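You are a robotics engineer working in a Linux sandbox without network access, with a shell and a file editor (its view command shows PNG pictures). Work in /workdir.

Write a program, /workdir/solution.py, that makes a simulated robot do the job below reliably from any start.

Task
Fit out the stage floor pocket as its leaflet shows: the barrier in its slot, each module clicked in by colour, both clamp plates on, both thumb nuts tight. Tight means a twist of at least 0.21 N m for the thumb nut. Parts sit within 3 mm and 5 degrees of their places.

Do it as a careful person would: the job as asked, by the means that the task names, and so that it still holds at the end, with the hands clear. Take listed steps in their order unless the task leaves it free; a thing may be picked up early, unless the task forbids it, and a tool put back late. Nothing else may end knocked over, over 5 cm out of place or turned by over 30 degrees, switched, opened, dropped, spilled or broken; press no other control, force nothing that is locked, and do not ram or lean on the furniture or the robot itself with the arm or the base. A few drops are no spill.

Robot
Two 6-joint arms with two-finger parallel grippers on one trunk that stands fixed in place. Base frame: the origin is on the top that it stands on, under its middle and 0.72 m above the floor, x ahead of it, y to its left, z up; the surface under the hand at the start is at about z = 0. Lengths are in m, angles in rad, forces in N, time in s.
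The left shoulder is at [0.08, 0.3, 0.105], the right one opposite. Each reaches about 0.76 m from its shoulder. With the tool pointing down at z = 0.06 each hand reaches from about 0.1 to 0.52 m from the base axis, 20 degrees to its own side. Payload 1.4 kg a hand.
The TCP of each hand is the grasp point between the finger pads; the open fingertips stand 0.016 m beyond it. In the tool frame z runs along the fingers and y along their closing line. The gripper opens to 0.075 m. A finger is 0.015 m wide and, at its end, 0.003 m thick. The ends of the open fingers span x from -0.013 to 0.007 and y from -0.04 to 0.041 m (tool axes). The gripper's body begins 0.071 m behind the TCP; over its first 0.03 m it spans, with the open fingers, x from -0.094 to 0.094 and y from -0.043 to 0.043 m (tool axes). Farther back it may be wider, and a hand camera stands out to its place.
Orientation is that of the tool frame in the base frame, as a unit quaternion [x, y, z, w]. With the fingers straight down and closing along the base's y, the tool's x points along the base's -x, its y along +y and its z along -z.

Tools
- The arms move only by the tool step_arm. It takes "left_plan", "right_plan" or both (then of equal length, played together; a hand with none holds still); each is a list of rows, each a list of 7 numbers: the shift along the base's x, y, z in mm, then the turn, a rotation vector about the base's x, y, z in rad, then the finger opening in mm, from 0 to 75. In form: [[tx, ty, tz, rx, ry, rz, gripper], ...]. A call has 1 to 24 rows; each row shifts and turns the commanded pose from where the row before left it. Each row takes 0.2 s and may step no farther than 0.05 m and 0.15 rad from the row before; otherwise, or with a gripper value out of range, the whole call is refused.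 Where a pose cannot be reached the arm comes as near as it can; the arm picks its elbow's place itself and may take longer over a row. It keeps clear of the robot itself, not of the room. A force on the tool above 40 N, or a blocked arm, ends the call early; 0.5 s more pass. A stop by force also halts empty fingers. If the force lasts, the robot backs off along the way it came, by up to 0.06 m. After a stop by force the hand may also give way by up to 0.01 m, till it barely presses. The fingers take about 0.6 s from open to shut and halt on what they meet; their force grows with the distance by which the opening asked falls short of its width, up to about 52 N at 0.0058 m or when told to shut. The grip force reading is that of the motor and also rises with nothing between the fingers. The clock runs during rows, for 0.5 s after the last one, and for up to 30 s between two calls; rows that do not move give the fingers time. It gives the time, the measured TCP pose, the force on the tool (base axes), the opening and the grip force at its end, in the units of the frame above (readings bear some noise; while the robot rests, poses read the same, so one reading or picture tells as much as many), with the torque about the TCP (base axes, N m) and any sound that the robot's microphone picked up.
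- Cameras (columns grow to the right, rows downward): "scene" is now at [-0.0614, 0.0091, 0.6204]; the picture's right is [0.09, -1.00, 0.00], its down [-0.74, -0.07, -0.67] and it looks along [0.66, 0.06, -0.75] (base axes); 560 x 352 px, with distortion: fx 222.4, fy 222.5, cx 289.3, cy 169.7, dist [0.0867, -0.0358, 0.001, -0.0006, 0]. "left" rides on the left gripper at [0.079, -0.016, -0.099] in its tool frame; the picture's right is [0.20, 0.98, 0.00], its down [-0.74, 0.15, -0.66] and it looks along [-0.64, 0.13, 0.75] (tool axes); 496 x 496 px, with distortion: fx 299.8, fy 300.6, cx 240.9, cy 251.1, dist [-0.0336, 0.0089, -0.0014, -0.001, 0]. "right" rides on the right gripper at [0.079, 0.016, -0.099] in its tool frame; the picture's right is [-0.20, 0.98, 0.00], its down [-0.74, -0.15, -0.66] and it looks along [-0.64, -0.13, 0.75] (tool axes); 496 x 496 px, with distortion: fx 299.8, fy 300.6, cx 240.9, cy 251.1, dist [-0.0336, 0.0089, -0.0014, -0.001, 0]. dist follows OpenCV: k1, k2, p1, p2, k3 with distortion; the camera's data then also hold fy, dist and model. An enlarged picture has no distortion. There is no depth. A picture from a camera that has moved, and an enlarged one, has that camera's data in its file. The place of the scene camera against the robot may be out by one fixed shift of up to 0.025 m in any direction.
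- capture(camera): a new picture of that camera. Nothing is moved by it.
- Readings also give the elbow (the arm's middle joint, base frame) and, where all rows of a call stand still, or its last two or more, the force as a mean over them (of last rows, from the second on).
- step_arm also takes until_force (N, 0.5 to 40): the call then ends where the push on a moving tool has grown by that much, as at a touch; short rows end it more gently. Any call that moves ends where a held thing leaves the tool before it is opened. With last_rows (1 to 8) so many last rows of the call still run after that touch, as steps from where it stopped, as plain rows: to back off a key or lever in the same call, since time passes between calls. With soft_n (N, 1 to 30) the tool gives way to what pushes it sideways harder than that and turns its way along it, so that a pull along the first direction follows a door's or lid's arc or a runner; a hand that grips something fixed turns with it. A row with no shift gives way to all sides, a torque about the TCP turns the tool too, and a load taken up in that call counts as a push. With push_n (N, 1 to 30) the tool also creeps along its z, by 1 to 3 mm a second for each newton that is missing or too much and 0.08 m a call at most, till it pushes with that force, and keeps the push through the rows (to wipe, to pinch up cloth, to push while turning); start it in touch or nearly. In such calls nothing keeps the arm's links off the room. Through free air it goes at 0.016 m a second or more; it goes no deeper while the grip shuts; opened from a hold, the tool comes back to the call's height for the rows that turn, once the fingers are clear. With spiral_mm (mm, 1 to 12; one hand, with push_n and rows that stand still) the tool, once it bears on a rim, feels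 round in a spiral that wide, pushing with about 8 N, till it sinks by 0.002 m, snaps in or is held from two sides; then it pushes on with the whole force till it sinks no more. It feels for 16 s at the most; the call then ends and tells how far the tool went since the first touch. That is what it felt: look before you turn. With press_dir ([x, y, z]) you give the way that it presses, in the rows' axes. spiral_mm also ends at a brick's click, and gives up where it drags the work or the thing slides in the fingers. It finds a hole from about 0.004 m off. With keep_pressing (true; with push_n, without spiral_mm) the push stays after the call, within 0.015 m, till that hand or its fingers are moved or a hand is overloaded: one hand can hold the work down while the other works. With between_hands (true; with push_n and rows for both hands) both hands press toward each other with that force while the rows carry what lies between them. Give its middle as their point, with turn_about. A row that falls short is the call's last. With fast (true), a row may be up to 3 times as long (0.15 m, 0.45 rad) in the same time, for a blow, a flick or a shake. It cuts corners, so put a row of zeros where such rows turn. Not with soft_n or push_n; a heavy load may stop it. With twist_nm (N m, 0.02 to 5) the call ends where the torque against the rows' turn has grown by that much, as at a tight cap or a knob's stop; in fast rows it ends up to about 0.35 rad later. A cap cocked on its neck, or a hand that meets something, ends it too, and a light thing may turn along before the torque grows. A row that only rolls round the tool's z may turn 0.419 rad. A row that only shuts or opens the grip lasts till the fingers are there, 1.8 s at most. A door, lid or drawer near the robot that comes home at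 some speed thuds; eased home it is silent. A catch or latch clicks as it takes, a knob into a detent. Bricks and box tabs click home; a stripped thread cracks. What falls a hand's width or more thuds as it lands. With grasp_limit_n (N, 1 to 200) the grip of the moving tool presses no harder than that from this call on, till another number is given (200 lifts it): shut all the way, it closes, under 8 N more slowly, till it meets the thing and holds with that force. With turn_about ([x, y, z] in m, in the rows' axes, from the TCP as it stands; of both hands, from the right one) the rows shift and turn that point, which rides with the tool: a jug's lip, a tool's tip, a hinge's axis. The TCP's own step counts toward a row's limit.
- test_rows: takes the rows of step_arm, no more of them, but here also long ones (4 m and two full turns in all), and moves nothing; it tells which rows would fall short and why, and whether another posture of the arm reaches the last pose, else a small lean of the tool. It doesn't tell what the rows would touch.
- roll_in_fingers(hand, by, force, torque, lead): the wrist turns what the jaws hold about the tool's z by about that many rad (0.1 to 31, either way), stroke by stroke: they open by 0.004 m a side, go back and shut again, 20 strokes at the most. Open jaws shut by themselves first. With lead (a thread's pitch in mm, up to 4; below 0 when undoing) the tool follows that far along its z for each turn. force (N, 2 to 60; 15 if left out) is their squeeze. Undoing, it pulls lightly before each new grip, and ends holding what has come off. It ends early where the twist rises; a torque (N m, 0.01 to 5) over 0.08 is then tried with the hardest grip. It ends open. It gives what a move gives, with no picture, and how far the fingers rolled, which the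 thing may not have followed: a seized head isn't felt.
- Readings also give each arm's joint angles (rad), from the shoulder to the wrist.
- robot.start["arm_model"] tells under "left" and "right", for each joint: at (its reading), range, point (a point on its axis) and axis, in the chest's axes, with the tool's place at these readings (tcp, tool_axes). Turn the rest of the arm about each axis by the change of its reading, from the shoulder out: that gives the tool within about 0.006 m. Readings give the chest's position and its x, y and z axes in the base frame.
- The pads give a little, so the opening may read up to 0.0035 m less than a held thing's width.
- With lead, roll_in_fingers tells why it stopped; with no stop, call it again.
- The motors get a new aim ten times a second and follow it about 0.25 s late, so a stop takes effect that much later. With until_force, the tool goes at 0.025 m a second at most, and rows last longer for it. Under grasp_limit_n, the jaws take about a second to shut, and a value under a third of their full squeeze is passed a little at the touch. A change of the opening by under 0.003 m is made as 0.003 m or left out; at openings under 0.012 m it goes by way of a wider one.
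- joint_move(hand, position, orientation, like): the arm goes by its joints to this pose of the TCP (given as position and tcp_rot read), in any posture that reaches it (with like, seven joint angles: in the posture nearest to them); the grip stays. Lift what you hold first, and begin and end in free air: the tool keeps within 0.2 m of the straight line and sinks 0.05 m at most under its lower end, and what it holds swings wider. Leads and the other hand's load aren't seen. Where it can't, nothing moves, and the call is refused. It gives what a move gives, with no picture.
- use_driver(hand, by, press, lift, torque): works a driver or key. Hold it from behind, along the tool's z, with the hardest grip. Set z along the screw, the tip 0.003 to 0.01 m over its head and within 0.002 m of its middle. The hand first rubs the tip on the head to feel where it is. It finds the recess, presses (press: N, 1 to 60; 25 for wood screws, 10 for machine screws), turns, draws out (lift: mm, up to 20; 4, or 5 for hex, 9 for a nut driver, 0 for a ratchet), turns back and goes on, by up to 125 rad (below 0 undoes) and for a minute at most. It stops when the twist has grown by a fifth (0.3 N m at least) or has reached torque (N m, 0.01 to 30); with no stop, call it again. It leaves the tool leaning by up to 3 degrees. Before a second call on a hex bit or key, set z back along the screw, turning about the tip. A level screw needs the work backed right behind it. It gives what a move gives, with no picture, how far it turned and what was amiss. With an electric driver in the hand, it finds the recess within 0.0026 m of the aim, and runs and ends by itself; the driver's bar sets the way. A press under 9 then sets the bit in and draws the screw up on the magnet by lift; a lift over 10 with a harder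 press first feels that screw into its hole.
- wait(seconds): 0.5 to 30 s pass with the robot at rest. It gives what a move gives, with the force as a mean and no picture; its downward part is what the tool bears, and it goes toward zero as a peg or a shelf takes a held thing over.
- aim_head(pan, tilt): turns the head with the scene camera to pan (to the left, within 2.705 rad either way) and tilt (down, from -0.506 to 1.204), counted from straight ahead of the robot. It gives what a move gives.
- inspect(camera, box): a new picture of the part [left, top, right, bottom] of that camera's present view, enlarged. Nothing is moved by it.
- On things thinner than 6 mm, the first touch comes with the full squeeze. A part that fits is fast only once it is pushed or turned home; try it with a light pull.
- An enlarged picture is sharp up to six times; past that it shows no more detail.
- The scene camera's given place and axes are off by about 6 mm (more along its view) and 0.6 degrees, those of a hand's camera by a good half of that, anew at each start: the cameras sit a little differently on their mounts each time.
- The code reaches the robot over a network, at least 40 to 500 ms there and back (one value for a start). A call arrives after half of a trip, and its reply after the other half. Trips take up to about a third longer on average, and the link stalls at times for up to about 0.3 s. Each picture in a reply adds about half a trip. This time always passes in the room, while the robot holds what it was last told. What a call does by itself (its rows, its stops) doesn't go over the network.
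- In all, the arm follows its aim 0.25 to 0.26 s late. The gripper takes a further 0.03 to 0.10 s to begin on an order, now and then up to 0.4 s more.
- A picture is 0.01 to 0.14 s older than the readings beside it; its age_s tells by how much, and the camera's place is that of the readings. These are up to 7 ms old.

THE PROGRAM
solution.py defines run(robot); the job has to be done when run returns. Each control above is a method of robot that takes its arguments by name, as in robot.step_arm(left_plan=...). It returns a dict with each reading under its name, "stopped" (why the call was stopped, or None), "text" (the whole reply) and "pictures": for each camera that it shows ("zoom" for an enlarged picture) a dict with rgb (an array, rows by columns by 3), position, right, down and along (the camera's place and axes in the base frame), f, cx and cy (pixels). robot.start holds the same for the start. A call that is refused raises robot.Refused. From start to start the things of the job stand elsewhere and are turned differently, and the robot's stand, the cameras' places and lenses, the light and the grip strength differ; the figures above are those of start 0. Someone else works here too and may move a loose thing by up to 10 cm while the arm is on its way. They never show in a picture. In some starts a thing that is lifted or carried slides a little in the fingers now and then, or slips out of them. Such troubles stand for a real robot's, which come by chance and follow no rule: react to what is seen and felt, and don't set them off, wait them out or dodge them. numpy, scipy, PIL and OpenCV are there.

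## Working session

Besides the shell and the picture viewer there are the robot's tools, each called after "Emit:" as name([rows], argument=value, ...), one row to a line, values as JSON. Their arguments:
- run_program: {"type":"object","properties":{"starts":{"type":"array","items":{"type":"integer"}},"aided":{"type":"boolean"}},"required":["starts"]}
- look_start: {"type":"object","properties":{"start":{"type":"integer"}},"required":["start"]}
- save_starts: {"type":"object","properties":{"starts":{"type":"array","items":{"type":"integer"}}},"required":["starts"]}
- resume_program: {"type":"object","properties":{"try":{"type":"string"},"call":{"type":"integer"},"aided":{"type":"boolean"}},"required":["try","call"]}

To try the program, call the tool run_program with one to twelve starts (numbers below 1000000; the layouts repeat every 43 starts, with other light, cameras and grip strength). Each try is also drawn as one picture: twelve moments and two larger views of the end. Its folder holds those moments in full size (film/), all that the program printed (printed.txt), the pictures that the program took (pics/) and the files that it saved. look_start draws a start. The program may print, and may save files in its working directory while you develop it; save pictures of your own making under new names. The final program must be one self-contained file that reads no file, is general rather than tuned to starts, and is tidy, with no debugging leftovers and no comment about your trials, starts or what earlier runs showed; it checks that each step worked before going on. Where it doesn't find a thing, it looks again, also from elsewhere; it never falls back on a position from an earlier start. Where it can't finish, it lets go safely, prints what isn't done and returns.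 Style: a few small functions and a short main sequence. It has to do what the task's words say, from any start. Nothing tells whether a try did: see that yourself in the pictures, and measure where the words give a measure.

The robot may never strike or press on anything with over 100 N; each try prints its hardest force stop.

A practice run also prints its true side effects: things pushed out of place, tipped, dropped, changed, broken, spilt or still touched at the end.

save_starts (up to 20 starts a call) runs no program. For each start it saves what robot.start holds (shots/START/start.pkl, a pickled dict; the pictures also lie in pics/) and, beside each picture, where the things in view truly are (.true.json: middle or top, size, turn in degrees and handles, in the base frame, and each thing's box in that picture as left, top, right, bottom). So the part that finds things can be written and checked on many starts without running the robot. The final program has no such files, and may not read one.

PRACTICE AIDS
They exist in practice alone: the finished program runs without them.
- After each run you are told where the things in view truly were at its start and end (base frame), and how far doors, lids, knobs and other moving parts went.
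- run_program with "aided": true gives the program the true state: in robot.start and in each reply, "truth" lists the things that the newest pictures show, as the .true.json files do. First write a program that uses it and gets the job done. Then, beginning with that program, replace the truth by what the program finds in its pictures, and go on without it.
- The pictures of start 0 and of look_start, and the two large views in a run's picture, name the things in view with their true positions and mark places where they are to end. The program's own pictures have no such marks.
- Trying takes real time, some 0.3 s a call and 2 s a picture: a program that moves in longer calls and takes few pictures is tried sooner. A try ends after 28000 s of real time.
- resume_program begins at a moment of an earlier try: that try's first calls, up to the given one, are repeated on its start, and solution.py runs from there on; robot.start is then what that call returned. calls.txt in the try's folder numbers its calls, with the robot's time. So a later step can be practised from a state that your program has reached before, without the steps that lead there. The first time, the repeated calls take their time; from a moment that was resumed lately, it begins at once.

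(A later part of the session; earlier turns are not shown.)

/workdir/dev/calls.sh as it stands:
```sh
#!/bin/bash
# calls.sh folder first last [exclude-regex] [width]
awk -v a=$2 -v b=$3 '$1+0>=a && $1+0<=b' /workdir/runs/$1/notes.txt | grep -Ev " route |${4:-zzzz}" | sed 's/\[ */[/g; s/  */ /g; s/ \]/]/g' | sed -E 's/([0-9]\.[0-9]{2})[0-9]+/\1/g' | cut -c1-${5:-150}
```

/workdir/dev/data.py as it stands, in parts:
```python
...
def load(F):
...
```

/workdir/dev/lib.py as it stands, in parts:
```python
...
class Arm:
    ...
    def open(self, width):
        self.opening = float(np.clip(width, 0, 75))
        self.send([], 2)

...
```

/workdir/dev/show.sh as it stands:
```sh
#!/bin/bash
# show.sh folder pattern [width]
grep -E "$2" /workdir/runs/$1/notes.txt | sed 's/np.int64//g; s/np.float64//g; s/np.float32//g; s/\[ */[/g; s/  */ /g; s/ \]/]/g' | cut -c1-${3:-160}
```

Emit:
run_program(starts=[14,15,16,17,18,19,43,44,46,52], aided=true)

```text
start 14: the program ran to its end; ended at 2018 s after 1616 calls; force stops 0; side effects: none; picture: runs/022_start14/film.png
truly, at the start (base frame, m): red barrier middle [0.253, -0.003, 0.027], turned -83.0 degrees; clamp plate middle [0.484, 0.325, 0.02], turned -68.0 degrees; clamp plate middle [0.46, -0.314, 0.02], turned -97.0 degrees; red audio module middle [0.243, -0.26, 0.017], turned -86.0 degrees; blue audio module middle [0.146, 0.1, 0.017], turned -76.0 degrees; yellow audio module middle [0.207, 0.153, 0.023], turned -55.0 degrees; green audio module middle [0.263, -0.187, 0.017], turned 126.0 degrees; orange power module middle [0.262, 0.227, 0.017], turned 17.0 degrees; white power module middle [0.304, -0.287, 0.023], turned -101.0 degrees; white power module middle [0.361, 0.24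, 0.023], turned -81.0 degrees; orange power module middle [0.369, -0.204, 0.017], turned -85.0 degrees; thumb nut middle [0.339, 0.399, 0.009], turned 52.0 degrees; thumb nut middle [0.387, -0.263, 0.009], turned 76.0 degrees; batten rest middle [0.46, -0.314, 0.008], turned -97.0 degrees; batten rest middle [0.484, 0.325, 0.008], turned -68.0 degrees; floor pocket middle [0.38, 0.0, 0.043], turned -90.0 degrees
truly, at the end (base frame, m): red barrier middle [0.38, 0.0, 0.045], turned -90.0 degrees; clamp plate middle [0.334, 0.001, 0.064], turned -90.0 degrees; clamp plate middle [0.426, 0.001, 0.064], turned -90.0 degrees; red audio module middle [0.334, 0.098, 0.047], turned -90.0 degrees; blue audio module middle [0.334, 0.042, 0.047], turned 1.0 degrees; yellow audio module middle [0.334, -0.042, 0.047], turned 0.0 degrees; green audio module middle [0.334, -0.098, 0.047], turned 90.0 degrees; orange power module middle [0.426, 0.098, 0.047], turned 89.0 degrees; white power module middle [0.304, -0.287, 0.023], turned -101.0 degrees; white power module middle [0.523, 0.017, 0.017], turned -29.0 degrees; orange power module middle [0.426, -0.098, 0.047], turned -90.0 degrees; thumb nut middle [0.334, 0.0, 0.076], turned -81.0 degrees; thumb nut middle [0.426, 0.0, 0.076], turned -108.0 degrees
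Trying again: the white module has slipped out of the fingers.
Trying again: the white module is not where it was seen.
Trying again: no grip gets the white module to its seat.
Trying again: no grip gets the white module to its seat.
Trying again: no grip gets the white module to its seat.
Trying again: no grip gets the white module to its seat.
Trying again: no grip gets the white module to its seat.
IMPASSE the white module could not be fitted
Trying again: no grip gets the white module to its seat.
Trying again: no grip gets the white module to its seat.
Trying again: no grip gets the white module to its seat.
Trying again: no grip gets the white module to its seat.
Trying again: no grip gets the white module to its seat.
Trying again: no grip gets the white module to its seat.
Trying again: no grip gets the white module to its seat.
IMPASSE the white module could not be fitted
Trying again: the dark plate has slipped out of the fingers.
Trying again: the purple nut has slipped out of the fingers.
Trying again: the purple nut has slipped out of the fingers.
The pocket is fitted out.
cpu 179 MB 203

start 15: the program ran to its end; ended at 1758 s after 1112 calls; force stops 0; side effects: none; picture: runs/022_start15/film.png
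truly, at the start (base frame, m): red barrier middle [0.206, 0.022, 0.027], turned -109.0 degrees; clamp plate middle [0.534, 0.31, 0.02], turned -113.0 degrees; clamp plate middle [0.455, -0.29, 0.02], turned -90.0 degrees; red audio module middle [0.266, -0.342, 0.017], turned 86.0 degrees; blue audio module middle [0.233, 0.198, 0.017], turned -18.0 degrees; yellow audio module middle [0.173, 0.204, 0.023], turned -91.0 degrees; green audio module middle [0.212, -0.142, 0.017], turned 73.0 degrees; orange power module middle [0.297, 0.252, 0.017], turned -82.0 degrees; white power module middle [0.303, -0.263, 0.017], turned 155.0 degrees; white power module middle [0.379, 0.226, 0.023], turned -78.0 degrees; orange power module middle [0.279, -0.176, 0.017], turned -178.0 degrees; thumb nut middle [0.249, 0.338, 0.009], turned -61.0 degrees; thumb nut middle [0.383, -0.362, 0.009], turned -21.0 degrees; batten rest middle [0.455, -0.29, 0.008], turned -90.0 degrees; batten rest middle [0.534, 0.31, 0.008], turned -113.0 degrees; floor pocket middle [0.38, 0.0, 0.043], turned -90.0 degrees
truly, at the end (base frame, m): red barrier middle [0.385, 0.002, 0.045], turned -89.0 degrees; clamp plate middle [0.339, 0.002, 0.064], turned 91.0 degrees; clamp plate middle [0.43, 0.002, 0.064], turned -89.0 degrees; red audio module middle [0.338, 0.1, 0.047], turned 1.0 degrees; blue audio module middle [0.338, 0.044, 0.047], turned -180.0 degrees; yellow audio module middle [0.339, -0.04, 0.047], turned -89.0 degrees; green audio module middle [0.34, -0.096, 0.047], turned -179.0 degrees; orange power module middle [0.43, 0.101, 0.047], turned -179.0 degrees; white power module middle [0.431, -0.039, 0.047], turned 2.0 degrees; white power module middle [0.43, 0.045, 0.047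], turned -90.0 degrees; orange power module middle [0.432, -0.095, 0.047], turned 1.0 degrees; thumb nut middle [0.339, 0.002, 0.076], turned -77.0 degrees; thumb nut middle [0.431, 0.003, 0.076], turned 40.0 degrees
Trying again: the green module has slipped out of the fingers.
The pocket is fitted out.
cpu 103 MB 189

start 16: the program ran to its end; ended at 1781 s after 1228 calls; force stops 0; side effects: none; picture: runs/022_start16/film.png
truly, at the start (base frame, m): red barrier middle [0.225, 0.159, 0.027], turned -78.0 degrees; clamp plate middle [0.455, 0.49, 0.02], turned -90.0 degrees; clamp plate middle [0.537, -0.09, 0.02], turned -95.0 degrees; red audio module middle [0.159, -0.113, 0.017], turned -101.0 degrees; blue audio module middle [0.214, 0.356, 0.017], turned 116.0 degrees; yellow audio module middle [0.161, 0.48, 0.017], turned -59.0 degrees; green audio module middle [0.148, 0.069, 0.017], turned -116.0 degrees; orange power module middle [0.331, 0.408, 0.017], turned -23.0 degrees; white power module middle [0.316, -0.133, 0.017], turned -71.0 degrees; white power module middle [0.271, 0.51, 0.017], turned 170.0 degrees; orange power module middle [0.339, -0.018, 0.017], turned 9.0 degrees; thumb nut middle [0.314, 0.602, 0.009], turned -95.0 degrees; thumb nut middle [0.385, -0.183, 0.009], turned 95.0 degrees; floor pocket middle [0.38, 0.2, 0.043], turned -90.0 degrees; floor pocket leaflet middle [0.629, 0.287, 0.133], turned -98.0 degrees; batten rest middle [0.455, 0.49, 0.008], turned -90.0 degrees
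truly, at the end (base frame, m): red barrier middle [0.278, 0.162, 0.002], turned -90.0 degrees; clamp plate middle [0.426, 0.199, 0.064], turned 90.0 degrees; clamp plate middle [0.312, 0.199, 0.065], turned -88.0 degrees; red audio module middle [0.334, 0.298, 0.047], turned 0.0 degrees; blue audio module middle [0.334, 0.242, 0.047], turned 90.0 degrees; yellow audio module middle [0.334, 0.158, 0.048], turned -90.0 degrees; green audio module middle [0.334, 0.102, 0.047], turned -90.0 degrees; orange power module middle [0.426, 0.102, 0.047], turned 180.0 degrees; white power module middle [0.426, 0.158, 0.047], turned 179.0 degrees; white power module middle [0.426, 0.242, 0.047], turned -91.0 degrees; orange power module middle [0.426, 0.298, 0.047], turned -90.0 degrees; thumb nut middle [0.314, 0.602, 0.009], turned -95.0 degrees; thumb nut middle [0.426, 0.2, 0.076], turned 159.0 degrees
Trying again: the red barrier has slipped out of the fingers.
Trying again: no grip gets the red barrier to its seat.
Trying again: no grip gets the red barrier to its seat.
Trying again: no grip gets the red barrier to its seat.
Trying again: no grip gets the red barrier to its seat.
Trying again: no grip gets the red barrier to its seat.
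Trying again: no grip gets the red barrier to its seat.
IMPASSE the red barrier could not be fitted
Trying again: the dark plate has slipped out of the fingers.
Trying again: there is no room for the dark plate on the table.
Trying again: no grip gets the dark plate to its seat.
Trying again: the dark plate has slipped out of the fingers.
Trying again: no grip gets the dark plate to its seat.
Trying again: the dark plate does not stay where it is seen.
Trying again: the dark plate is not where it was seen.
Trying again: the fingers missed the dark plate.
IMPASSE the dark plate could not be fitted
Trying again: no grip gets the purple nut to its seat.
Trying again: no grip gets the purple nut to its seat.
Trying again: no grip gets the purple nut to its seat.
Trying again: no grip gets the purple nut to its seat.
Trying again: no grip gets the purple nut to its seat.
Trying again: no grip gets the purple nut to its seat.
Trying again: no grip gets the purple nut to its seat.
IMPASSE the purple nut could not be fitted
The pocket is fitted out.
cpu 237 MB 217

start 17: the program ran to its end; ended at 2425 s after 1329 calls; force stops 0; side effects: none; picture: runs/022_start17/film.png
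truly, at the start (base frame, m): red barrier middle [0.219, 0.024, 0.027], turned -82.0 degrees; clamp plate middle [0.489, 0.302, 0.02], turned -102.0 degrees; clamp plate middle [0.512, -0.288, 0.02], turned -75.0 degrees; red audio module middle [0.216, -0.241, 0.017], turned -127.0 degrees; blue audio module middle [0.117, 0.157, 0.017], turned 173.0 degrees; yellow audio module middle [0.201, 0.263, 0.017], turned -84.0 degrees; green audio module middle [0.185, -0.138, 0.017], turned -91.0 degrees; orange power module middle [0.387, 0.215, 0.017], turned 160.0 degrees; white power module middle [0.293, -0.29, 0.017], turned -125.0 degrees; white power module middle [0.333, 0.304, 0.017], turned 5.0 degrees; orange power module middle [0.406, -0.238, 0.017], turned 76.0 degrees; thumb nut middle [0.293, 0.368, 0.009], turned 82.0 degrees; thumb nut middle [0.404, -0.385, 0.009], turned -87.0 degrees; batten rest middle [0.489, 0.302, 0.008], turned -102.0 degrees; batten rest middle [0.512, -0.288, 0.008], turned -75.0 degrees; floor pocket middle [0.38, 0.0, 0.043], turned -90.0 degrees
truly, at the end (base frame, m): red barrier middle [0.38, 0.001, 0.045], turned -90.0 degrees; clamp plate middle [0.334, 0.0, 0.064], turned 90.0 degrees; clamp plate middle [0.426, 0.0, 0.064], turned 90.0 degrees; red audio module middle [0.334, 0.098, 0.047], turned -90.0 degrees; blue audio module middle [0.334, 0.042, 0.047], turned 0.0 degrees; yellow audio module middle [0.334, -0.042, 0.047], turned 0.0 degrees; green audio module middle [0.334, -0.098, 0.047], turned 0.0 degrees; orange power module middle [0.426, 0.098, 0.047], turned 0.0 degrees; white power module middle [0.426, -0.042, 0.047], turned 0.0 degrees; white power module middle [0.426, 0.042, 0.047],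 turned 180.0 degrees; orange power module middle [0.426, -0.098, 0.047], turned -180.0 degrees; thumb nut middle [0.334, 0.0, 0.076], turned -18.0 degrees; thumb nut middle [0.426, 0.0, 0.076], turned -109.0 degrees
Trying again: the orange module has slipped out of the fingers.
Trying again: the blue module has slipped out of the fingers.
Trying again: the yellow module has slipped out of the fingers.
Trying again: the dark plate has slipped out of the fingers.
Trying again: the purple nut has slipped out of the fingers.
Trying again: the purple nut has slipped out of the fingers.
The pocket is fitted out.
cpu 143 MB 200

start 18: the program ran to its end; ended at 1873 s after 1157 calls; force stops 0; side effects: none; picture: runs/022_start18/film.png
truly, at the start (base frame, m): red barrier middle [0.228, 0.15, 0.027], turned -117.0 degrees; clamp plate middle [0.485, 0.407, 0.02], turned -107.0 degrees; clamp plate middle [0.443, -0.199, 0.02], turned -85.0 degrees; red audio module middle [0.156, -0.2, 0.017], turned 29.0 degrees; blue audio module middle [0.305, 0.283, 0.017], turned 4.0 degrees; yellow audio module middle [0.23, 0.317, 0.017], turned 24.0 degrees; green audio module middle [0.296, -0.138, 0.017], turned 100.0 degrees; orange power module middle [0.37, 0.295, 0.017], turned 82.0 degrees; white power module middle [0.349, -0.211, 0.017], turned -36.0 degrees; white power module middle [0.265, 0.403, 0.023], turned -110.0 degrees; orange power module middle [0.35, -0.081, 0.023], turned -84.0 degrees; thumb nut middle [0.276, -0.308, 0.009], turned -49.0 degrees; batten rest middle [0.443, -0.199, 0.008], turned -85.0 degrees; batten rest middle [0.485, 0.407, 0.008], turned -107.0 degrees; floor pocket middle [0.38, 0.1, 0.043], turned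 -90.0 degrees; slotted block middle [0.228, 0.15, 0.01], turned -117.0 degrees
truly, at the end (base frame, m): red barrier middle [0.38, 0.101, 0.045], turned -90.0 degrees; clamp plate middle [0.334, 0.099, 0.064], turned 90.0 degrees; clamp plate middle [0.426, 0.1, 0.064], turned -90.0 degrees; red audio module middle [0.334, 0.198, 0.047], turned -90.0 degrees; blue audio module middle [0.334, 0.142, 0.047], turned 179.0 degrees; yellow audio module middle [0.334, 0.058, 0.047], turned 90.0 degrees; green audio module middle [0.334, 0.002, 0.047], turned -90.0 degrees; orange power module middle [0.426, 0.002, 0.047], turned -90.0 degrees; white power module middle [0.426, 0.058, 0.047], turned -91.0 degrees; white power module middle [0.426, 0.142, 0.047], turned 180.0 degrees; orange power module middle [0.426, 0.198, 0.047], turned 0.0 degrees; thumb nut middle [0.426, 0.1, 0.076], turned -18.0 degrees; thumb nut middle [0.334, 0.1, 0.076], turned -81.0 degrees
Trying again: the dark plate has slipped out of the fingers.
The pocket is fitted out.
cpu 108 MB 209

start 19: the program ran to its end; ended at 1977 s after 1388 calls; force stops 0; side effects: none; picture: runs/022_start19/film.png
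truly, at the start (base frame, m): red barrier middle [0.239, -0.029, 0.027], turned -75.0 degrees; clamp plate middle [0.507, 0.303, 0.02], turned -91.0 degrees; clamp plate middle [0.455, -0.29, 0.02], turned -90.0 degrees; red audio module middle [0.24, -0.353, 0.017], turned -22.0 degrees; blue audio module middle [0.262, 0.173, 0.017], turned 3.0 degrees; yellow audio module middle [0.171, 0.208, 0.017], turned 80.0 degrees; green audio module middle [0.188, -0.207, 0.017], turned -97.0 degrees; orange power module middle [0.416, 0.22, 0.023], turned -88.0 degrees; white power module middle [0.314, -0.219, 0.017], turned -177.0 degrees; white power module middle [0.241, 0.254, 0.017], turned -164.0 degrees; orange power module middle [0.384, -0.183, 0.017], turned -127.0 degrees; thumb nut middle [0.174, 0.295, 0.009], turned -172.0 degrees; thumb nut middle [0.373, -0.371, 0.009], turned -179.0 degrees; batten rest middle [0.455, -0.29, 0.008], turned -90.0 degrees; batten rest middle [0.507, 0.303, 0.008], turned -91.0 degrees; floor pocket leaflet middle [0.628, -0.105, 0.133], turned -95.0 degrees
truly, at the end (base frame, m): red barrier middle [0.276, 0.01, 0.026], turned -83.0 degrees; clamp plate middle [0.334, 0.0, 0.064], turned -90.0 degrees; clamp plate middle [0.426, -0.001, 0.064], turned -90.0 degrees; red audio module middle [0.334, 0.098, 0.047], turned -180.0 degrees; blue audio module middle [0.334, 0.042, 0.047], turned 90.0 degrees; yellow audio module middle [0.334, -0.042, 0.047], turned -90.0 degrees; green audio module middle [0.334, -0.098, 0.047], turned -90.0 degrees; orange power module middle [0.426, 0.098, 0.047], turned -90.0 degrees; white power module middle [0.426, 0.042, 0.047], turned 180.0 degrees; white power module middle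 [0.426, -0.042, 0.047], turned -180.0 degrees; orange power module middle [0.426, -0.098, 0.047], turned 0.0 degrees; thumb nut middle [0.334, 0.0, 0.076], turned 163.0 degrees; thumb nut middle [0.426, 0.0, 0.076], turned 160.0 degrees
Trying again: the red barrier has slipped out of the fingers.
Trying again: no grip gets the red barrier to its seat.
Trying again: no grip gets the red barrier to its seat.
Trying again: no grip gets the red barrier to its seat.
Trying again: no grip gets the red barrier to its seat.
Trying again: no grip gets the red barrier to its seat.
Trying again: no grip gets the red barrier to its seat.
IMPASSE the red barrier could not be fitted
Trying again: the white module has slipped out of the fingers.
Trying again: the white module is not where it was seen.
Trying again: the blue module has slipped out of the fingers.
Trying again: the dark plate has slipped out of the fingers.
The pocket is fitted out.
cpu 156 MB 200

start 43: the program ran to its end; ended at 1704 s after 1089 calls; force stops 0; side effects: none; picture: runs/022_start43/film.png
truly, at the start (base frame, m): red barrier middle [0.245, 0.191, 0.027], turned -102.0 degrees; clamp plate middle [0.433, 0.407, 0.02], turned -95.0 degrees; clamp plate middle [0.461, -0.213, 0.02], turned -90.0 degrees; red audio module middle [0.177, -0.195, 0.017], turned -16.0 degrees; blue audio module middle [0.14, 0.238, 0.017], turned -103.0 degrees; yellow audio module middle [0.221, 0.343, 0.023], turned -49.0 degrees; green audio module middle [0.223, -0.058, 0.017], turned -171.0 degrees; orange power module middle [0.314, 0.319, 0.023], turned -128.0 degrees; white power module middle [0.272, -0.128, 0.017], turned 121.0 degrees; white power module middle [0.356, 0.392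, 0.023], turned -74.0 degrees; orange power module middle [0.334, -0.099, 0.023], turned -100.0 degrees; thumb nut middle [0.286, -0.287, 0.009], turned -169.0 degrees; batten rest middle [0.461, -0.213, 0.008], turned -90.0 degrees; batten rest middle [0.433, 0.407, 0.008], turned -95.0 degrees; slotted block middle [0.245, 0.191, 0.01], turned -102.0 degrees; floor pocket middle [0.38, 0.1, 0.043], turned -90.0 degrees
truly, at the end (base frame, m): red barrier middle [0.38, 0.101, 0.045], turned -90.0 degrees; clamp plate middle [0.426, 0.1, 0.064], turned 90.0 degrees; clamp plate middle [0.334, 0.1, 0.064], turned -90.0 degrees; red audio module middle [0.334, 0.198, 0.047], turned -90.0 degrees; blue audio module middle [0.334, 0.142, 0.047], turned 180.0 degrees; yellow audio module middle [0.334, 0.058, 0.047], turned -91.0 degrees; green audio module middle [0.334, 0.002, 0.047], turned 90.0 degrees; orange power module middle [0.426, 0.198, 0.047], turned 179.0 degrees; white power module middle [0.426, 0.058, 0.047], turned -91.0 degrees; white power module middle [0.426, 0.142, 0.047], turned -90.0 degrees; orange power module middle [0.426, 0.002, 0.047], turned -179.0 degrees; thumb nut middle [0.426, 0.1, 0.076], turned -76.0 degrees; thumb nut middle [0.334, 0.1, 0.076], turned 162.0 degrees
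Trying again: something is in the way of the blue module.
Trying again: the fingers missed the blue module.
Trying again: the blue module has slipped out of the fingers.
Trying again: the green module has slipped out of the fingers.
The pocket is fitted out.
cpu 109 MB 205

start 44: the program ran to its end; ended at 1726 s after 1252 calls; force stops 0; side effects: none; picture: runs/022_start44/film.png
truly, at the start (base frame, m): red barrier middle [0.213, 0.204, 0.027], turned -98.0 degrees; clamp plate middle [0.455, 0.49, 0.02], turned -90.0 degrees; clamp plate middle [0.455, -0.09, 0.02], turned -90.0 degrees; red audio module middle [0.206, -0.145, 0.017], turned 115.0 degrees; blue audio module middle [0.173, 0.44, 0.017], turned -72.0 degrees; yellow audio module middle [0.372, 0.534, 0.023], turned -95.0 degrees; green audio module middle [0.218, 0.061, 0.017], turned -25.0 degrees; orange power module middle [0.307, 0.41, 0.017], turned -40.0 degrees; white power module middle [0.302, 0.001, 0.017], turned -151.0 degrees; white power module middle [0.292, 0.482, 0.023], turned -54.0 degrees; orange power module middle [0.379, 0.019, 0.017], turned 104.0 degrees; thumb nut middle [0.377, 0.605, 0.009], turned 83.0 degrees; thumb nut middle [0.341, -0.109, 0.009], turned 46.0 degrees; batten rest middle [0.455, -0.09, 0.008], turned -90.0 degrees; batten rest middle [0.455, 0.49, 0.008], turned -90.0 degrees; slotted block middle [0.213, 0.204, 0.01], turned -98.0 degrees
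truly, at the end (base frame, m): red barrier middle [0.38, 0.201, 0.045], turned 90.0 degrees; clamp plate middle [0.333, 0.201, 0.064], turned 90.0 degrees; clamp plate middle [0.426, 0.2, 0.064], turned -90.0 degrees; red audio module middle [0.334, 0.298, 0.047], turned 179.0 degrees; blue audio module middle [0.334, 0.242, 0.047], turned 90.0 degrees; yellow audio module middle [0.334, 0.158, 0.047], turned 180.0 degrees; green audio module middle [0.334, 0.102, 0.047], turned -91.0 degrees; orange power module middle [0.426, 0.298, 0.047], turned 0.0 degrees; white power module middle [0.426, 0.242, 0.047], turned 90.0 degrees; white power module middle [0.426, 0.158, 0.047], turned -90.0 degrees; orange power module middle [0.426, 0.102, 0.047], turned -90.0 degrees; thumb nut middle [0.334, 0.2, 0.076], turned 130.0 degrees; thumb nut middle [0.426, 0.2, 0.076], turned 40.0 degrees
Trying again: the red barrier has slipped out of the fingers.
Trying again: the purple nut has slipped out of the fingers.
Trying again: there is no room for the purple nut on the table.
Trying again: the purple nut has slipped out of the fingers.
The pocket is fitted out.
cpu 117 MB 209

start 46: the program ran to its end; ended at 2274 s after 1433 calls; force stops 0; side effects: none; picture: runs/022_start46/film.png
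truly, at the start (base frame, m): red barrier middle [0.209, -0.01, 0.027], turned -78.0 degrees; clamp plate middle [0.468, 0.277, 0.02], turned -89.0 degrees; clamp plate middle [0.433, -0.325, 0.02], turned -89.0 degrees; red audio module middle [0.303, -0.297, 0.017], turned 69.0 degrees; blue audio module middle [0.21, 0.161, 0.017], turned 37.0 degrees; yellow audio module middle [0.23, 0.31, 0.023], turned -61.0 degrees; green audio module middle [0.196, -0.198, 0.017], turned -58.0 degrees; orange power module middle [0.26, 0.229, 0.017], turned 5.0 degrees; white power module middle [0.367, -0.286, 0.023], turned -78.0 degrees; white power module middle [0.328, 0.259, 0.017], turned -103.0 degrees; orange power module middle [0.366, -0.187, 0.017], turned -118.0 degrees; thumb nut middle [0.25, 0.374, 0.009], turned 119.0 degrees; thumb nut middle [0.191, -0.353, 0.009], turned 124.0 degrees; batten rest middle [0.433, -0.325, 0.008], turned -89.0 degrees; batten rest middle [0.468, 0.277, 0.008], turned -89.0 degrees; floor pocket middle [0.38, 0.0, 0.043], turned -90.0 degrees
truly, at the end (base frame, m): red barrier middle [0.296, 0.115, 0.045], turned -46.0 degrees; clamp plate middle [0.536, 0.026, 0.004], turned -101.0 degrees; clamp plate middle [0.329, 0.147, 0.064], turned 134.0 degrees; red audio module middle [0.195, 0.153, 0.047], turned -45.0 degrees; blue audio module middle [0.234, 0.113, 0.047], turned -136.0 degrees; yellow audio module middle [0.293, 0.053, 0.047], turned -46.0 degrees; green audio module middle [0.332, 0.013, 0.047], turned -45.0 degrees; orange power module middle [0.26, 0.217, 0.047], turned 134.0 degrees; white power module middle [0.358, 0.117, 0.047], turned 45.0 degrees; white power module middle [0.3, 0.177, 0.047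], turned -46.0 degrees; orange power module middle [0.397, 0.077, 0.047], turned 45.0 degrees; thumb nut middle [0.329, 0.147, 0.077], turned -24.0 degrees; thumb nut middle [0.191, -0.353, 0.009], turned 124.0 degrees
Trying again: the red barrier has slipped out of the fingers.
Trying again: the dark plate has slipped out of the fingers.
IMPASSE the dark plate is not to be found
Trying again: the purple nut is not in its seat.
Trying again: the purple nut is not in its seat.
Trying again: the purple nut has slipped out of the fingers.
Trying again: the pocket is not where it was seen.
Trying again: the pocket is not where it was seen.
Trying again: the fingers missed the purple nut.
Trying again: the purple nut has slipped out of the fingers.
IMPASSE the purple nut could not be fitted
Trying again: no grip gets the purple nut to its seat.
Trying again: no grip gets the purple nut to its seat.
Trying again: no grip gets the purple nut to its seat.
Trying again: no grip gets the purple nut to its seat.
Trying again: no grip gets the purple nut to its seat.
Trying again: no grip gets the purple nut to its seat.
Trying again: no grip gets the purple nut to its seat.
IMPASSE the purple nut could not be fitted
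The pocket is fitted out.
cpu 382 MB 217

start 52: the program ran to its end; ended at 1857 s after 1553 calls; force stops 0; side effects: none; picture: runs/022_start52/film.png
truly, at the start (base frame, m): red barrier middle [0.306, -0.257, 0.027], turned -56.0 degrees; clamp plate middle [0.243, 0.126, 0.02], turned -47.0 degrees; clamp plate middle [0.684, -0.319, 0.02], turned -48.0 degrees; red audio module middle [0.41, -0.496, 0.017], turned -84.0 degrees; blue audio module middle [0.205, -0.108, 0.017], turned 144.0 degrees; yellow audio module middle [0.069, -0.154, 0.017], turned -6.0 degrees; green audio module middle [0.382, -0.407, 0.017], turned -84.0 degrees; orange power module middle [0.274, -0.011, 0.017], turned -62.0 degrees; white power module middle [0.524, -0.448, 0.017], turned -155.0 degrees; white power module middle [0.172, -0.169, 0.017], turned 53.0 degrees; orange power module middle [0.505, -0.366, 0.017], turned 178.0 degrees; thumb nut middle [0.209, 0.059, 0.009], turned -25.0 degrees; thumb nut middle [0.619, -0.472, 0.009], turned 112.0 degrees; batten rest middle [0.243, 0.126, 0.008], turned -47.0 degrees; slotted block middle [0.306, -0.257, 0.01], turned -56.0 degrees; floor pocket leaflet middle [0.62, 0.008, 0.133], turned -55.0 degrees
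truly, at the end (base frame, m): red barrier middle [0.409, -0.156, 0.045], turned 135.0 degrees; clamp plate middle [0.243, 0.126, 0.02], turned -47.0 degrees; clamp plate middle [0.45, -0.166, 0.063], turned -45.0 degrees; red audio module middle [0.308, -0.119, 0.047], turned -135.0 degrees; blue audio module middle [0.348, -0.158, 0.047], turned -135.0 degrees; yellow audio module middle [0.407, -0.218, 0.047], turned 136.0 degrees; green audio module middle [0.447, -0.257, 0.047], turned -135.0 degrees; orange power module middle [0.373, -0.054, 0.047], turned 136.0 degrees; white power module middle [0.472, -0.153, 0.047], turned 135.0 degrees; white power module middle [0.413, -0.093, 0.047], turned -135.0 degrees; orange power module middle [0.512, -0.192, 0.047], turned -44.0 degrees; thumb nut middle [0.378, -0.188, 0.076], turned 165.0 degrees; thumb nut middle [0.619, -0.472, 0.009], turned 112.0 degrees
Trying again: the red barrier has slipped out of the fingers.
Trying again: something is in the way of the yellow module.
Trying again: something is in the way of the yellow module.
Trying again: the green module has slipped out of the fingers.
Trying again: there is no room for the dark plate on the table.
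Trying again: the dark plate is not where it was seen.
Trying again: the dark plate has slipped out of the fingers.
Trying again: no grip gets the dark plate to its seat.
Trying again: no grip gets the dark plate to its seat.
Trying again: no grip gets the dark plate to its seat.
Trying again: no grip gets the dark plate to its seat.
IMPASSE the dark plate could not be fitted
Trying again: no grip gets the dark plate to its seat.
Trying again: no grip gets the dark plate to its seat.
Trying again: no grip gets the dark plate to its seat.
Trying again: no grip gets the dark plate to its seat.
Trying again: no grip gets the dark plate to its seat.
Trying again: no grip gets the dark plate to its seat.
Trying again: no grip gets the dark plate to its seat.
IMPASSE the dark plate could not be fitted
Trying again: no grip gets the purple nut to its seat.
Trying again: no grip gets the purple nut to its seat.
Trying again: no grip gets the purple nut to its seat.
Trying again: no grip gets the purple nut to its seat.
Trying again: no grip gets the purple nut to its seat.
Trying again: no grip gets the purple nut to its seat.
Trying again: no grip gets the purple nut to its seat.
IMPASSE the purple nut could not be fitted
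The pocket is fitted out.
cpu 167 MB 201
```

```bash
cd /workdir
for s in 14 15 16 17 18 19 43 44 46 52; do echo "== $s: $(dev/show.sh 022_start$s 'DROP|slipped' 110 | awk '/DROP/{d=1; printf "INJ(%s %s %s %s %s) ", $5,$6,$7,$8,$9; next} {if(!d) printf "NAT(%s %s call %s) ", $6,$7,$1; d=0}')"; done
```

```text
== 14: INJ(white module [-240.4 -20.3 42.3) INJ(dark plate [-3.6 46.2 84.5) INJ(purple nut [262.3 9.1 42.3) INJ(purple nut [-460.7 -63.1 39.9) 
== 15: INJ(green module [24.6 -78.8 107.7) 
== 16: INJ(red barrier [44.9 -151.4 46.7) INJ(dark plate [-289.6 72.9 45.3) INJ(dark plate [1.8 -53.2 116.3) 
== 17: NAT(orange module call 96) INJ(blue module [218.8 -82.8 17.) INJ(yellow module [-288.1 -181. 50.3) INJ(dark plate [-60.8 -2. 128.) INJ(purple nut [387.1 19.5 39.6) INJ(purple nut [-370.5 -83.7 44.6) 
== 18: INJ(dark plate [203.3 -97. 40.1) 
== 19: NAT(red barrier call 57) INJ(white module [-263.3 -116.1 60.5) INJ(blue module [-255.7 -15.6 39.) INJ(dark plate [290.2 72.4 50.4) 
== 43: INJ(blue module [-168.8 -239.1 62.5) INJ(green module [136.7 -198.5 40.4) 
== 44: INJ(red barrier [8.5 0.6 52.7) INJ(purple nut [310.3 -37.7 40.4) INJ(purple nut [-403.2 -1.5 38.2) 
== 46: INJ(red barrier [16.1 -169.4 42.4) INJ(dark plate [-277.3 85.7 49.1) INJ(purple nut [-6.5 44. 74.8) NAT(purple nut call 1377) 
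== 52: INJ(red barrier [9.1 3.2 59.3) INJ(green module [142. -180.6 50.6) INJ(dark plate [190.6 -189.9 37.8) 
```

```bash
cd /workdir && for s in 14 15 16 17 18 19 43 44 46 52; do echo $s $(stat -c %y runs/022_start$s/cp_0.pkl | cut -c12-19) $(stat -c %y runs/022_start$s/log.pkl | cut -c12-19) $(stat -c %y runs/022_start$s/film.png | cut -c12-19); done; for s in 6 7 8 10 11 13; do echo $s $(stat -c %y runs/021_start$s/cp_0.pkl | cut -c12-19) $(stat -c %y runs/021_start$s/log.pkl | cut -c12-19); done; df -h /workdir | tail -1
```

```text
14 04:17:36 05:21:51 00:00:00
15 04:17:28 05:18:05 00:00:00
16 04:18:31 05:05:53 00:00:00
17 04:17:53 05:31:10 00:00:00
18 04:17:48 05:18:33 00:00:00
19 04:18:01 05:20:59 00:00:00
43 04:17:45 05:09:34 00:00:00
44 04:17:54 05:13:24 00:00:00
46 04:17:52 05:27:12 00:00:00
52 04:17:36 05:11:11 00:00:00
6 02:45:43 03:51:38
7 02:46:37 03:43:22
8 02:45:44 03:53:34
10 02:49:01 04:04:05
11 02:45:58 03:56:05
13 02:45:47 03:42:10
/dev/vda        252G  5.0G   77G   7% /
```

```bash
cd /workdir && dev/show.sh 022_start14 "white|DROP" 170 | head -24; echo; dev/calls.sh 022_start19 40 80 "pocket (left|right)" 170 | head -24
```

```text
18 p10 19s found white module 0.9758731 [286.9 -76.1 0. 0. -0. -11.2]
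18 p10 19s found white module 0.8092085 [-240.2 -19.2 0. 0. 0. 8.]
168 p44 247s plan white module 6 0:14 [-42. 46. 24. 0. 0. 0.]
171 p45 253s spot white module 0.81392 0.90249574 118 [0.17 -0.85 0.69 -0.12 -1.22 0.71] [-240. -20. 0.7 -0.2 -1.2 8.7]
173 p46 256s spot white module 0.7685169 0.9226686 141 [-0.5 -1.06 1.2 -0.42 0.35 0.05] [-240.7 -20.2 1.2 -0.4 0.4 8.7]
177 p47 262s grasp white module 0.73003525 0.8513029 105 33.00 [-0.64 -0.54 0.42 -0.08 -0.66 0.02] [-1.66 -0.07 1.07 -0.53 0.48 0.01]
182 p47 269s DROP white module [-240.4 -20.3 42.3 -0.3 1.1 8.5]
182 p47 269s TROUBLE the white module has slipped out of the fingers
197 p55 285s moved? white module 1.00 0.9559976 0.40
197 p55 285s askew white module [0.43, 0.29, 0.23, 0.15] [0.6 -37.1 76.1 123.4 -41.5 18.8]
197 p55 285s fallen white module [0.7 -41.2 81.9 123.4 -41.5 18.8] [0.38 -59.08 67.41] true [-17. 143. 17. -29. 90.]
207 p55 285s plan white module 110 0:83 0:51 0:10 [-240.1 -68.5 17. 80.9 -46.7 -46.7]
214 p56 308s askew white module [0.42, 0.22, 0.17, -0.01] [-3.8 -41. 23.5 2.6 5.6 2.8]
214 p56 308s spot white module 0.42360073 0.31146827 76 [-4.19 0.69 -59.87 -125.03 36.1 -7.68] [-3.5 -40.5 22. 2.2 5.8 7.8]
214 p56 308s plan white module 11 0:19 [-42. 46. 24. -0. -0. -90.]
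220 p57 318s askew white module [0.37, 0.34, 0.24, -0.05] [-16.8 -24.9 -4.8 -1.2 4.6 3.1]
220 p57 318s TROUBLE the white module is not where it was seen
235 p65 346s moved? white module 1.00 0.9559508 0.40
244 p73 354s moved? white module 1.00 0.9693296 0.44
244 p73 354s askew white module [0.43, 0.27, 0.23, 0.16] [-12.1 -50.9 44.3 7. 39.4 5.2]
244 p73 354s fallen white module [-12.1 -57.9 53.9 7. 39.4 5.2] [2.6 -59.74 71.53] true [-17. 143. 17. -29. 90.]
252 p73 354s plan white module 54 1:19 0:10 [40. -220. 0. 0. 0. 90.]
259 p74 376s askew white module [0.39, -0.02] [25.9 -38.1 37.7 52.1 -71.2 -53.7]
259 p74 376s spot white module 0.3881421 0.43830216 62 [38.09 19.92 -16.44 31.82 -97.72 -83.29] [26. -37.9 37.5 52. -71.4 -53.8]

43 p16 80s CHECKPOINT 0
43 p16 80s plan red barrier 6 1:1 [0. 0. 24. 0. 0. 0.]
46 p17 83s look 0.94 243 0.64 []
46 p17 83s spot red barrier 0.64 0.93 243 [-2.16 -1.12 -2.2 -0.26 0.37 -0.06] [26.5 -141.8 3.8 -0.2 0.4 14.5]
48 p18 86s look 0.94 243 0.65 []
48 p18 86s spot red barrier 0.65 0.93 243 [-2.75 -0.65 -3.83 0.09 0.82 0.02] [25.9 -141.3 2.2 0.2 0.8 14.5]
49 p18 88s at grip [-0.38 -0.31 -0.27 0.18 0.15 0.32] False
50 p18 89s closed 3.20 4.00 50.30 [-0.63 -0.08 -0.57 0.15 0.2 0.29]
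52 p19 92s grasp red barrier 0.88 0.95 80 3.20 [-1.24 -0.13 -0. -0.37 0. -0.13] [-1.32 0.18 0.04 -0.64 0.05 -0.23]
57 p19 95s reply right stopped in row 8 (right hand): the held thing left the tool; the commanded pose is now the measured one ['stopped in row 8 (right hand): the held t
57 p19 95s TROUBLE the red barrier has slipped out of the fingers
61 p20 104s follow 0.86 0.86 [-0.9 1.2 0. -0. -0. 0.1]
69 p27 106s head view 6 0.91 808 [-4.92 -8.71 2.04 0.8 -0.36 -0.01]
69 p27 106s moved? blue module 1.00 0.75 0.39
69 p27 106s moved? green module 1.00 0.91 0.83
69 p27 106s moved? orange module 1.00 1.01 0.35
69 p27 106s moved? orange module 1.00 0.93 0.94
69 p27 106s moved? red module 1.00 0.77 0.66
69 p27 106s moved? yellow module 1.00 0.82 0.57
69 p27 106s moved? purple nut 1.00 1.09 0.39
69 p27 106s moved? purple nut 1.00 1.04 0.64
69 p27 106s moved? white module 1.00 0.88 0.26
69 p27 106s moved? white module 1.00 0.77 0.82
69 p27 106s moved? dark plate 1.00 1.03 1.46
```

```bash
cd /workdir && dev/show.sh 022_start46 "DROP|TROUBLE|IMPASSE|follow|reply|search dark|fallen dark|found dark|screwed" 150 | grep -v "torque grew" | head -44; python3 - <<'EOF'
import pickle
L=pickle.load(open('/workdir/runs/022_start46/log.pkl','rb'))
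last=None
for i,e in enumerate(L):
    T=e[-1] if e[0] in('view','call') else None
    for t in T or []:
        if t['name']=='floor pocket':
            c=(round(t['centre'][0]*1000),round(t['centre'][1]*1000),round(t['yaw']))
            if last is None or max(abs(a-b) for a,b in zip(c,last))>2: print(i,e[0],e[1],e[2] if e[0]=='view' else '',c); last=c
EOF
```

```text
18 p10 19s found dark plate 1.0535734 [-277.6 88.3 16. -0. 0. 0.9]
18 p10 19s found dark plate 1.0474238 [325.6 54. 16. -0. -0. 0.7]
61 p19 117s DROP red barrier [16.1 -169.4 42.4 0.8 -1. 11.5]
61 p19 117s reply left dev drop ['held thing left (dev)']
61 p19 117s TROUBLE the red barrier has slipped out of the fingers
65 p20 126s follow 0.780845 0.77671635 [-0.9 1.2 0. 0. 0. 0.2]
580 p132 881s DROP dark plate [-277.3 85.7 49.1 -1.3 0.6 0.6]
580 p132 881s reply left dev drop ['held thing left (dev)']
580 p132 881s TROUBLE the dark plate has slipped out of the fingers
587 p133 894s follow 0.86054295 0.8603765 [-1.1 1.4 0. 0. 0. 0.1]
595 p140 896s fallen dark plate None False true False
599 p141 919s search dark plate 0.36486924 [-47.8 122.5 -0.6 -1.1 -0. 2.2]
602 p142 942s search dark plate 0.55264956 [-47.6 38. -0.4 10.1 -0.2 0.4]
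606 p143 969s search dark plate 0.24604787 [10.9 126.6 -7. 5.7 0.5 2.2]
609 p144 992s search dark plate 0.00 None
616 p145 1014s search dark plate 0.11987587 [5. 84.2 7.7 -18. -11.7 64.2]
622 p146 1037s search dark plate 0.00 None
627 p147 1048s search dark plate 0.00 None
632 p148 1058s search dark plate 0.00 None
637 p149 1067s search dark plate 0.00 None
643 p150 1081s search dark plate 0.2799433 [29.8 -24.1 51.2 -38.9 0.4 0.4]
650 p151 1118s search dark plate 0.35015523 [95.1 -68.4 9.1 -15. 0.1 0.]
654 p152 1138s follow 0.8531188 0.8538201 [-0.7 1.3 -0. 0. 0. 0.]
666 p163 1141s follow 0.8316201 0.8322278 [-1. 0.6 0. 0. 0. 0.]
694 p176 1181s reply right None ['right hand out of reach, approached as far as the arm can: row 19 (row 19: joint 4 at its end (1 is at the shoulder)
710 p182 1205s follow 0.817653 0.8202541 [-0.5 1.6 -0. -0. -0. 0.1]
718 p189 1207s fallen dark plate None False true False
722 p190 1228s search dark plate 0.442815 [-47.5 122.6 -0.9 0.1 -0.1 2.1]
725 p191 1246s search dark plate 0.32878903 [-4.6 -24. 20.5 7.6 10.6 0.4]
729 p192 1267s search dark plate 0.48363006 [-45.6 125. -7.9 3.5 -1.1 1.7]
732 p193 1292s search dark plate 0.08267243 [-68.8 -37.9 40.6 -14.4 -62.7 165.8]
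739 p194 1314s search dark plate 0.16952011 [108.5 58.4 -1.9 13.3 11.9 89.1]
745 p195 1339s search dark plate 0.00 None
750 p196 1351s search dark plate 0.00 None
755 p197 1360s search dark plate 0.00 None
760 p198 1368s search dark plate 0.00 None
766 p199 1383s search dark plate 0.35436842 [-14.3 -88. 29.1 -5.6 36.4 170.9]
773 p200 1417s search dark plate 0.3809322 [13.5 -68.3 9.1 -14.9 -0.1 -0.3]
777 p201 1434s follow 0.8270404 0.8314041 [-0.7 1.5 -0. -0. 0.1 0.2]
789 p212 1437s follow 0.82676595 0.8261308 [-1.2 0.7 0. -0. 0. 0.1]
800 p222 1444s IMPASSE the dark plate is not to be found
875 p239 1556s TROUBLE the purple nut is not in its seat
882 p240 1570s follow 0.5932013 0.8208107 [8.7 16.5 0. 0. -0. -5.1]
1123 p256 1914s reply left stopped in row 13 (left hand): the held thing left the tool; the commanded pose is now the measured one ['stopped in row 13
0 view left 2 (380, 0, -90)
566 call left  (386, -4, -92)
567 call left  (395, -9, -95)
593 call left  (399, -7, -93)
597 call left  (396, -5, -91)
600 call left  (401, -3, -90)
602 call left  (398, -3, -90)
604 call left  (406, -2, -90)
771 call left  (316, 73, -59)
784 call left  (307, 84, -56)
786 call left  (417, 13, -91)
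788 call left  (437, -4, -96)
802 call left  (437, -1, -93)
805 call left  (434, 0, -92)
806 call left  (316, 92, -59)
831 call left  (312, 90, -59)
833 call left  (292, 109, -46)
834 call left  (296, 115, -46)
```

View /workdir/runs/022_start46/film.png

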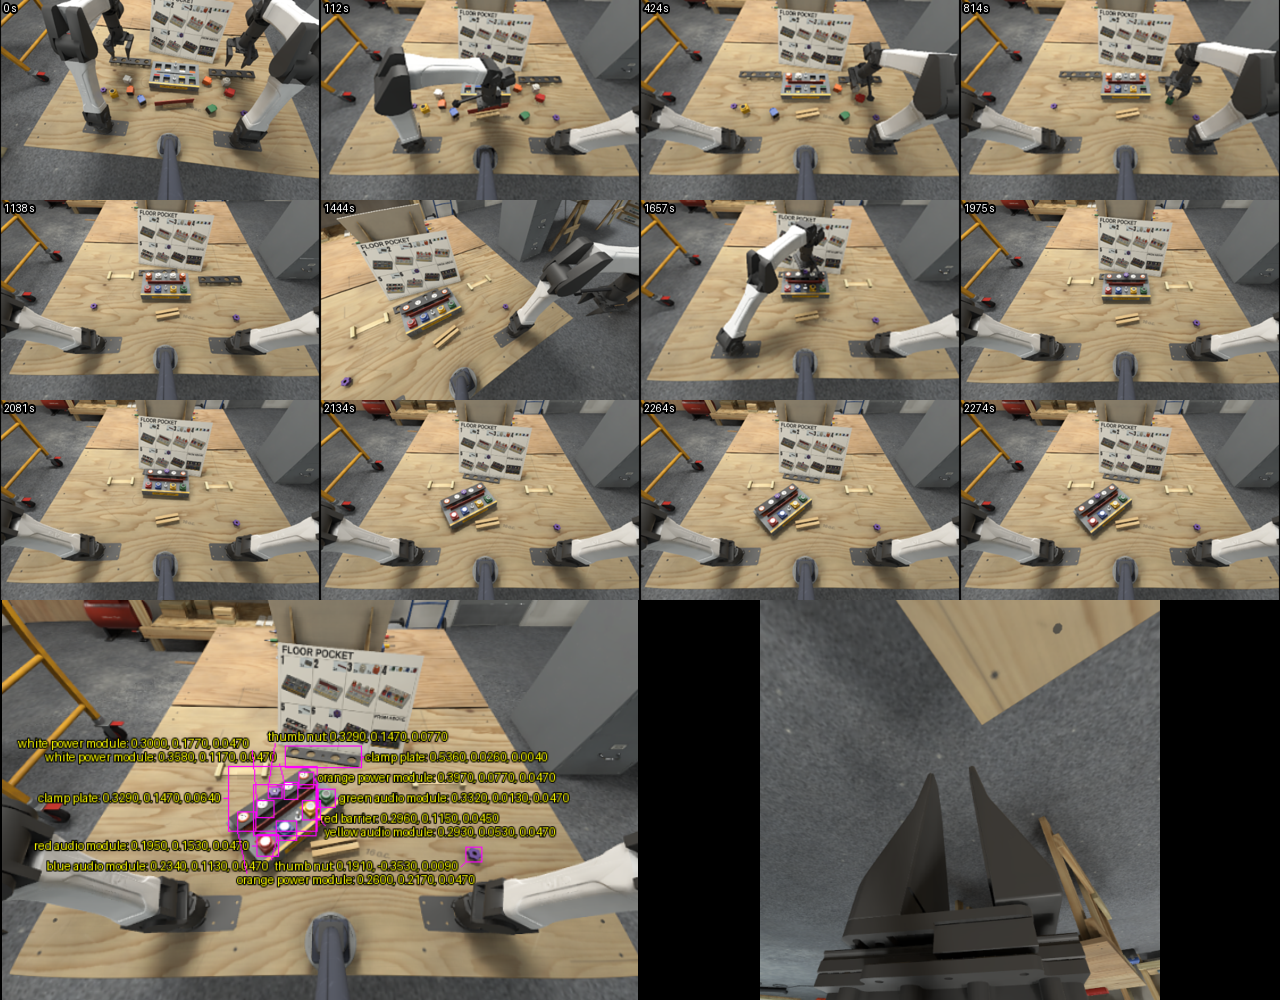

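```bash
cd /workdir && dev/calls.sh 022_start46 800 900 "moved\?|pocket (left|right)|head view|look |grasp " 175 | grep -v "torque grew" | head -40; dev/calls.sh 022_start46 1085 1135 "moved\?|pocket (left|right)|head view|look " 175 | grep -v "torque grew" | tail -12
```

```text
800 p222 1444s IMPASSE the dark plate is not to be found
800 p222 1444s CHECKPOINT 11
804 p222 1444s plan purple nut 24 0:19 [0. 46. 67. 0. 0. 30.]
808 p223 1459s spot purple nut 1.00 0.9 110 [-0.84 0.97 2.47 -0.3 -0.09 -1.02] [-375.3 -129.7 2.5 -0.3 -0. 28.7]
810 p224 1462s spot purple nut 0.90 0.84 114 [0.04 0.25 0.96 0.78 -0.57 0.7] [-374.4 -130.4 1. 0.6 -0.8 29.4]
811 p224 1464s at grip [0.06 -1.97 -1.3 -0.33 0. -0.48] False
812 p224 1466s closed 30.00 27.73 56.60 [-0.08 -1.46 -1.33 -0.12 -0.15 -0.31]
817 p226 1473s sight [-8.4 52. 109.5 -0.5 0.6 29.3] true [-9. 51. 120. 30. 2.]
819 p227 1475s sight [-5.9 45.9 86.3 -1.8 3.3 30.7] true [-6. 46. 96. 31. 3.]
821 p228 1478s sight [-0.9 44.1 84.7 0. -0.3 30.1] true [-1. 43. 95. 30. 1.]
821 p228 1478s putt 0 0 [-0.85 -1.87 -1.35] [0. 0. 0.] [0.76 0.9 0.]
824 p229 1482s sight [3.9 49.9 84.8 1.1 -1.5 29.7] true [3. 49. 95. 30. 2.]
824 p229 1482s putt 0 1 [3.89 3.92 -1.16] [0. 0. 0.] [1.19 1.84 0.]
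827 p230 1487s sight [4.3 49.8 84.8 1.3 -2.2 30.2] true [3. 48. 95. 31. 3.]
827 p230 1487s putt 0 2 [4.29 3.77 -1.17] [0. 0. 0.] [1.19 1.84 0.]
830 p231 1490s sight [6.1 51.7 94.7 2. -2.8 30.3] true [5. 50. 105. 31. 4.]
832 p232 1493s sight [-1.3 42.4 84.6 -0.3 0.2 30.] true [-2. 42. 95. 30. 0.]
832 p232 1493s putt 1 0 [-1.29 -3.62 -1.38] [0. -0. 0.] [1.19 1.84 0.]
835 p233 1498s sight [1.6 48.5 84.5 0.4 -0.5 29.5] true [1. 47. 95. 30. 1.]
835 p233 1498s putt 1 1 [1.55 2.52 -1.53] [0. -0. 0.] [1.83 2. 0.]
838 p234 1502s sight [1.6 48.4 84.5 0.9 -1.7 30.4] true [1. 47. 95. 31. 2.]
838 p234 1502s putt 1 2 [1.64 2.44 -1.46] [0. -0. 0.] [1.83 2. 0.]
841 p235 1505s sight [1.2 47.9 98.7 1.2 -1.8 30.5] true [0. 47. 109. 31. 2.]
843 p236 1508s sight [-2. 43.9 84.7 -0.1 0. 30.] true [-2. 43. 95. 30. 1.]
843 p236 1508s putt 2 0 [-1.97 -2.12 -1.33] [-0.5 0.04 0.] [1.83 2. 0.]
846 p237 1512s sight [1.6 48.6 84.5 0.4 -0.8 29.6] true [1. 47. 95. 30. 1.]
846 p237 1512s putt 2 1 [1.6 2.61 -1.49] [-0.5 0.04 0.] [2. 2. 0.]
849 p238 1517s sight [0.7 47. 73.2 0.2 -0.7 30.4] true [0. 46. 84. 31. 0.]
849 p238 1517s putt 2 2 [0.66 0.96 -12.83] [-0.5 0.04 0.] [2. 2. 0.]
853 p238 1523s CHECKPOINT onstud
853 p238 1523s stroke left 13.72 17 -0.96
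865 p239 1539s turn 0 114.45 False 29.60 [-0.6 0.6 1. 0.4] [2.7 6.8 -0.6] 0.03 [-17. -23. 1.]
875 p239 1556s TROUBLE the purple nut is not in its seat
882 p240 1570s follow 0.59 0.82 [8.7 16.5 0. 0. -0. -5.1]
890 p247 1573s CHECKPOINT lost890
890 p247 1573s askew purple nut [0.88] [-3.1 85.5 35.8 5.9 1.1 31.3]
890 p247 1573s fallen seated 0.49 113 0.52 [-1.7 46.2 74.1 2. 6.9 -2.7]
890 p247 1573s fallen purple nut [-1.5 60.9 60.9 5.9 1.1 31.3] [-1.09 60.05 69.83] true [13. 61. 83. -5. 0.]
1090 p256 1841s turn 12 116.80 False 26.20 [-1.8 -3.1 -1.7 0.3] [-21.2 6.5 -0.9] 0.11 [1. 8. 8.]
1096 p256 1855s turn 13 117.17 False 26.20 [-2.2 -1.9 -0.1 0.6] [-20.4 6.7 1.2] 0.08 [0. 7. 7.]
1105 p256 1873s turn 14 117.09 False 26.20 [-2.3 -2.8 -1.8 -0.1] [-20.7 6.9 0.] 0.12 [1. 8. 6.]
1111 p256 1887s turn 15 116.25 False 28.50 [-3. -1.9 -2. 0.2] [-18.2 6.9 -1.] 0.13 [2. 8. 7.]
1117 p256 1901s turn 16 118.02 False 28.90 [-2.7 0.1 0.6 1.5] [-16.7 6.7 0.3] 0.13 [3. 9. 8.]
1123 p256 1914s reply left stopped in row 13 (left hand): the held thing left the tool; the commanded pose is now the measured one ['stopped in row 13 (left hand): the held th
1123 p256 1914s turn 17 82.42 False 0.00 [-1.3 -2.3 -1.4 0.8] [-23.4 -12.6 0.6] -0.01 [0. 1. 1.]
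1129 p256 1925s stroke right 17.21 17 -0.85
```

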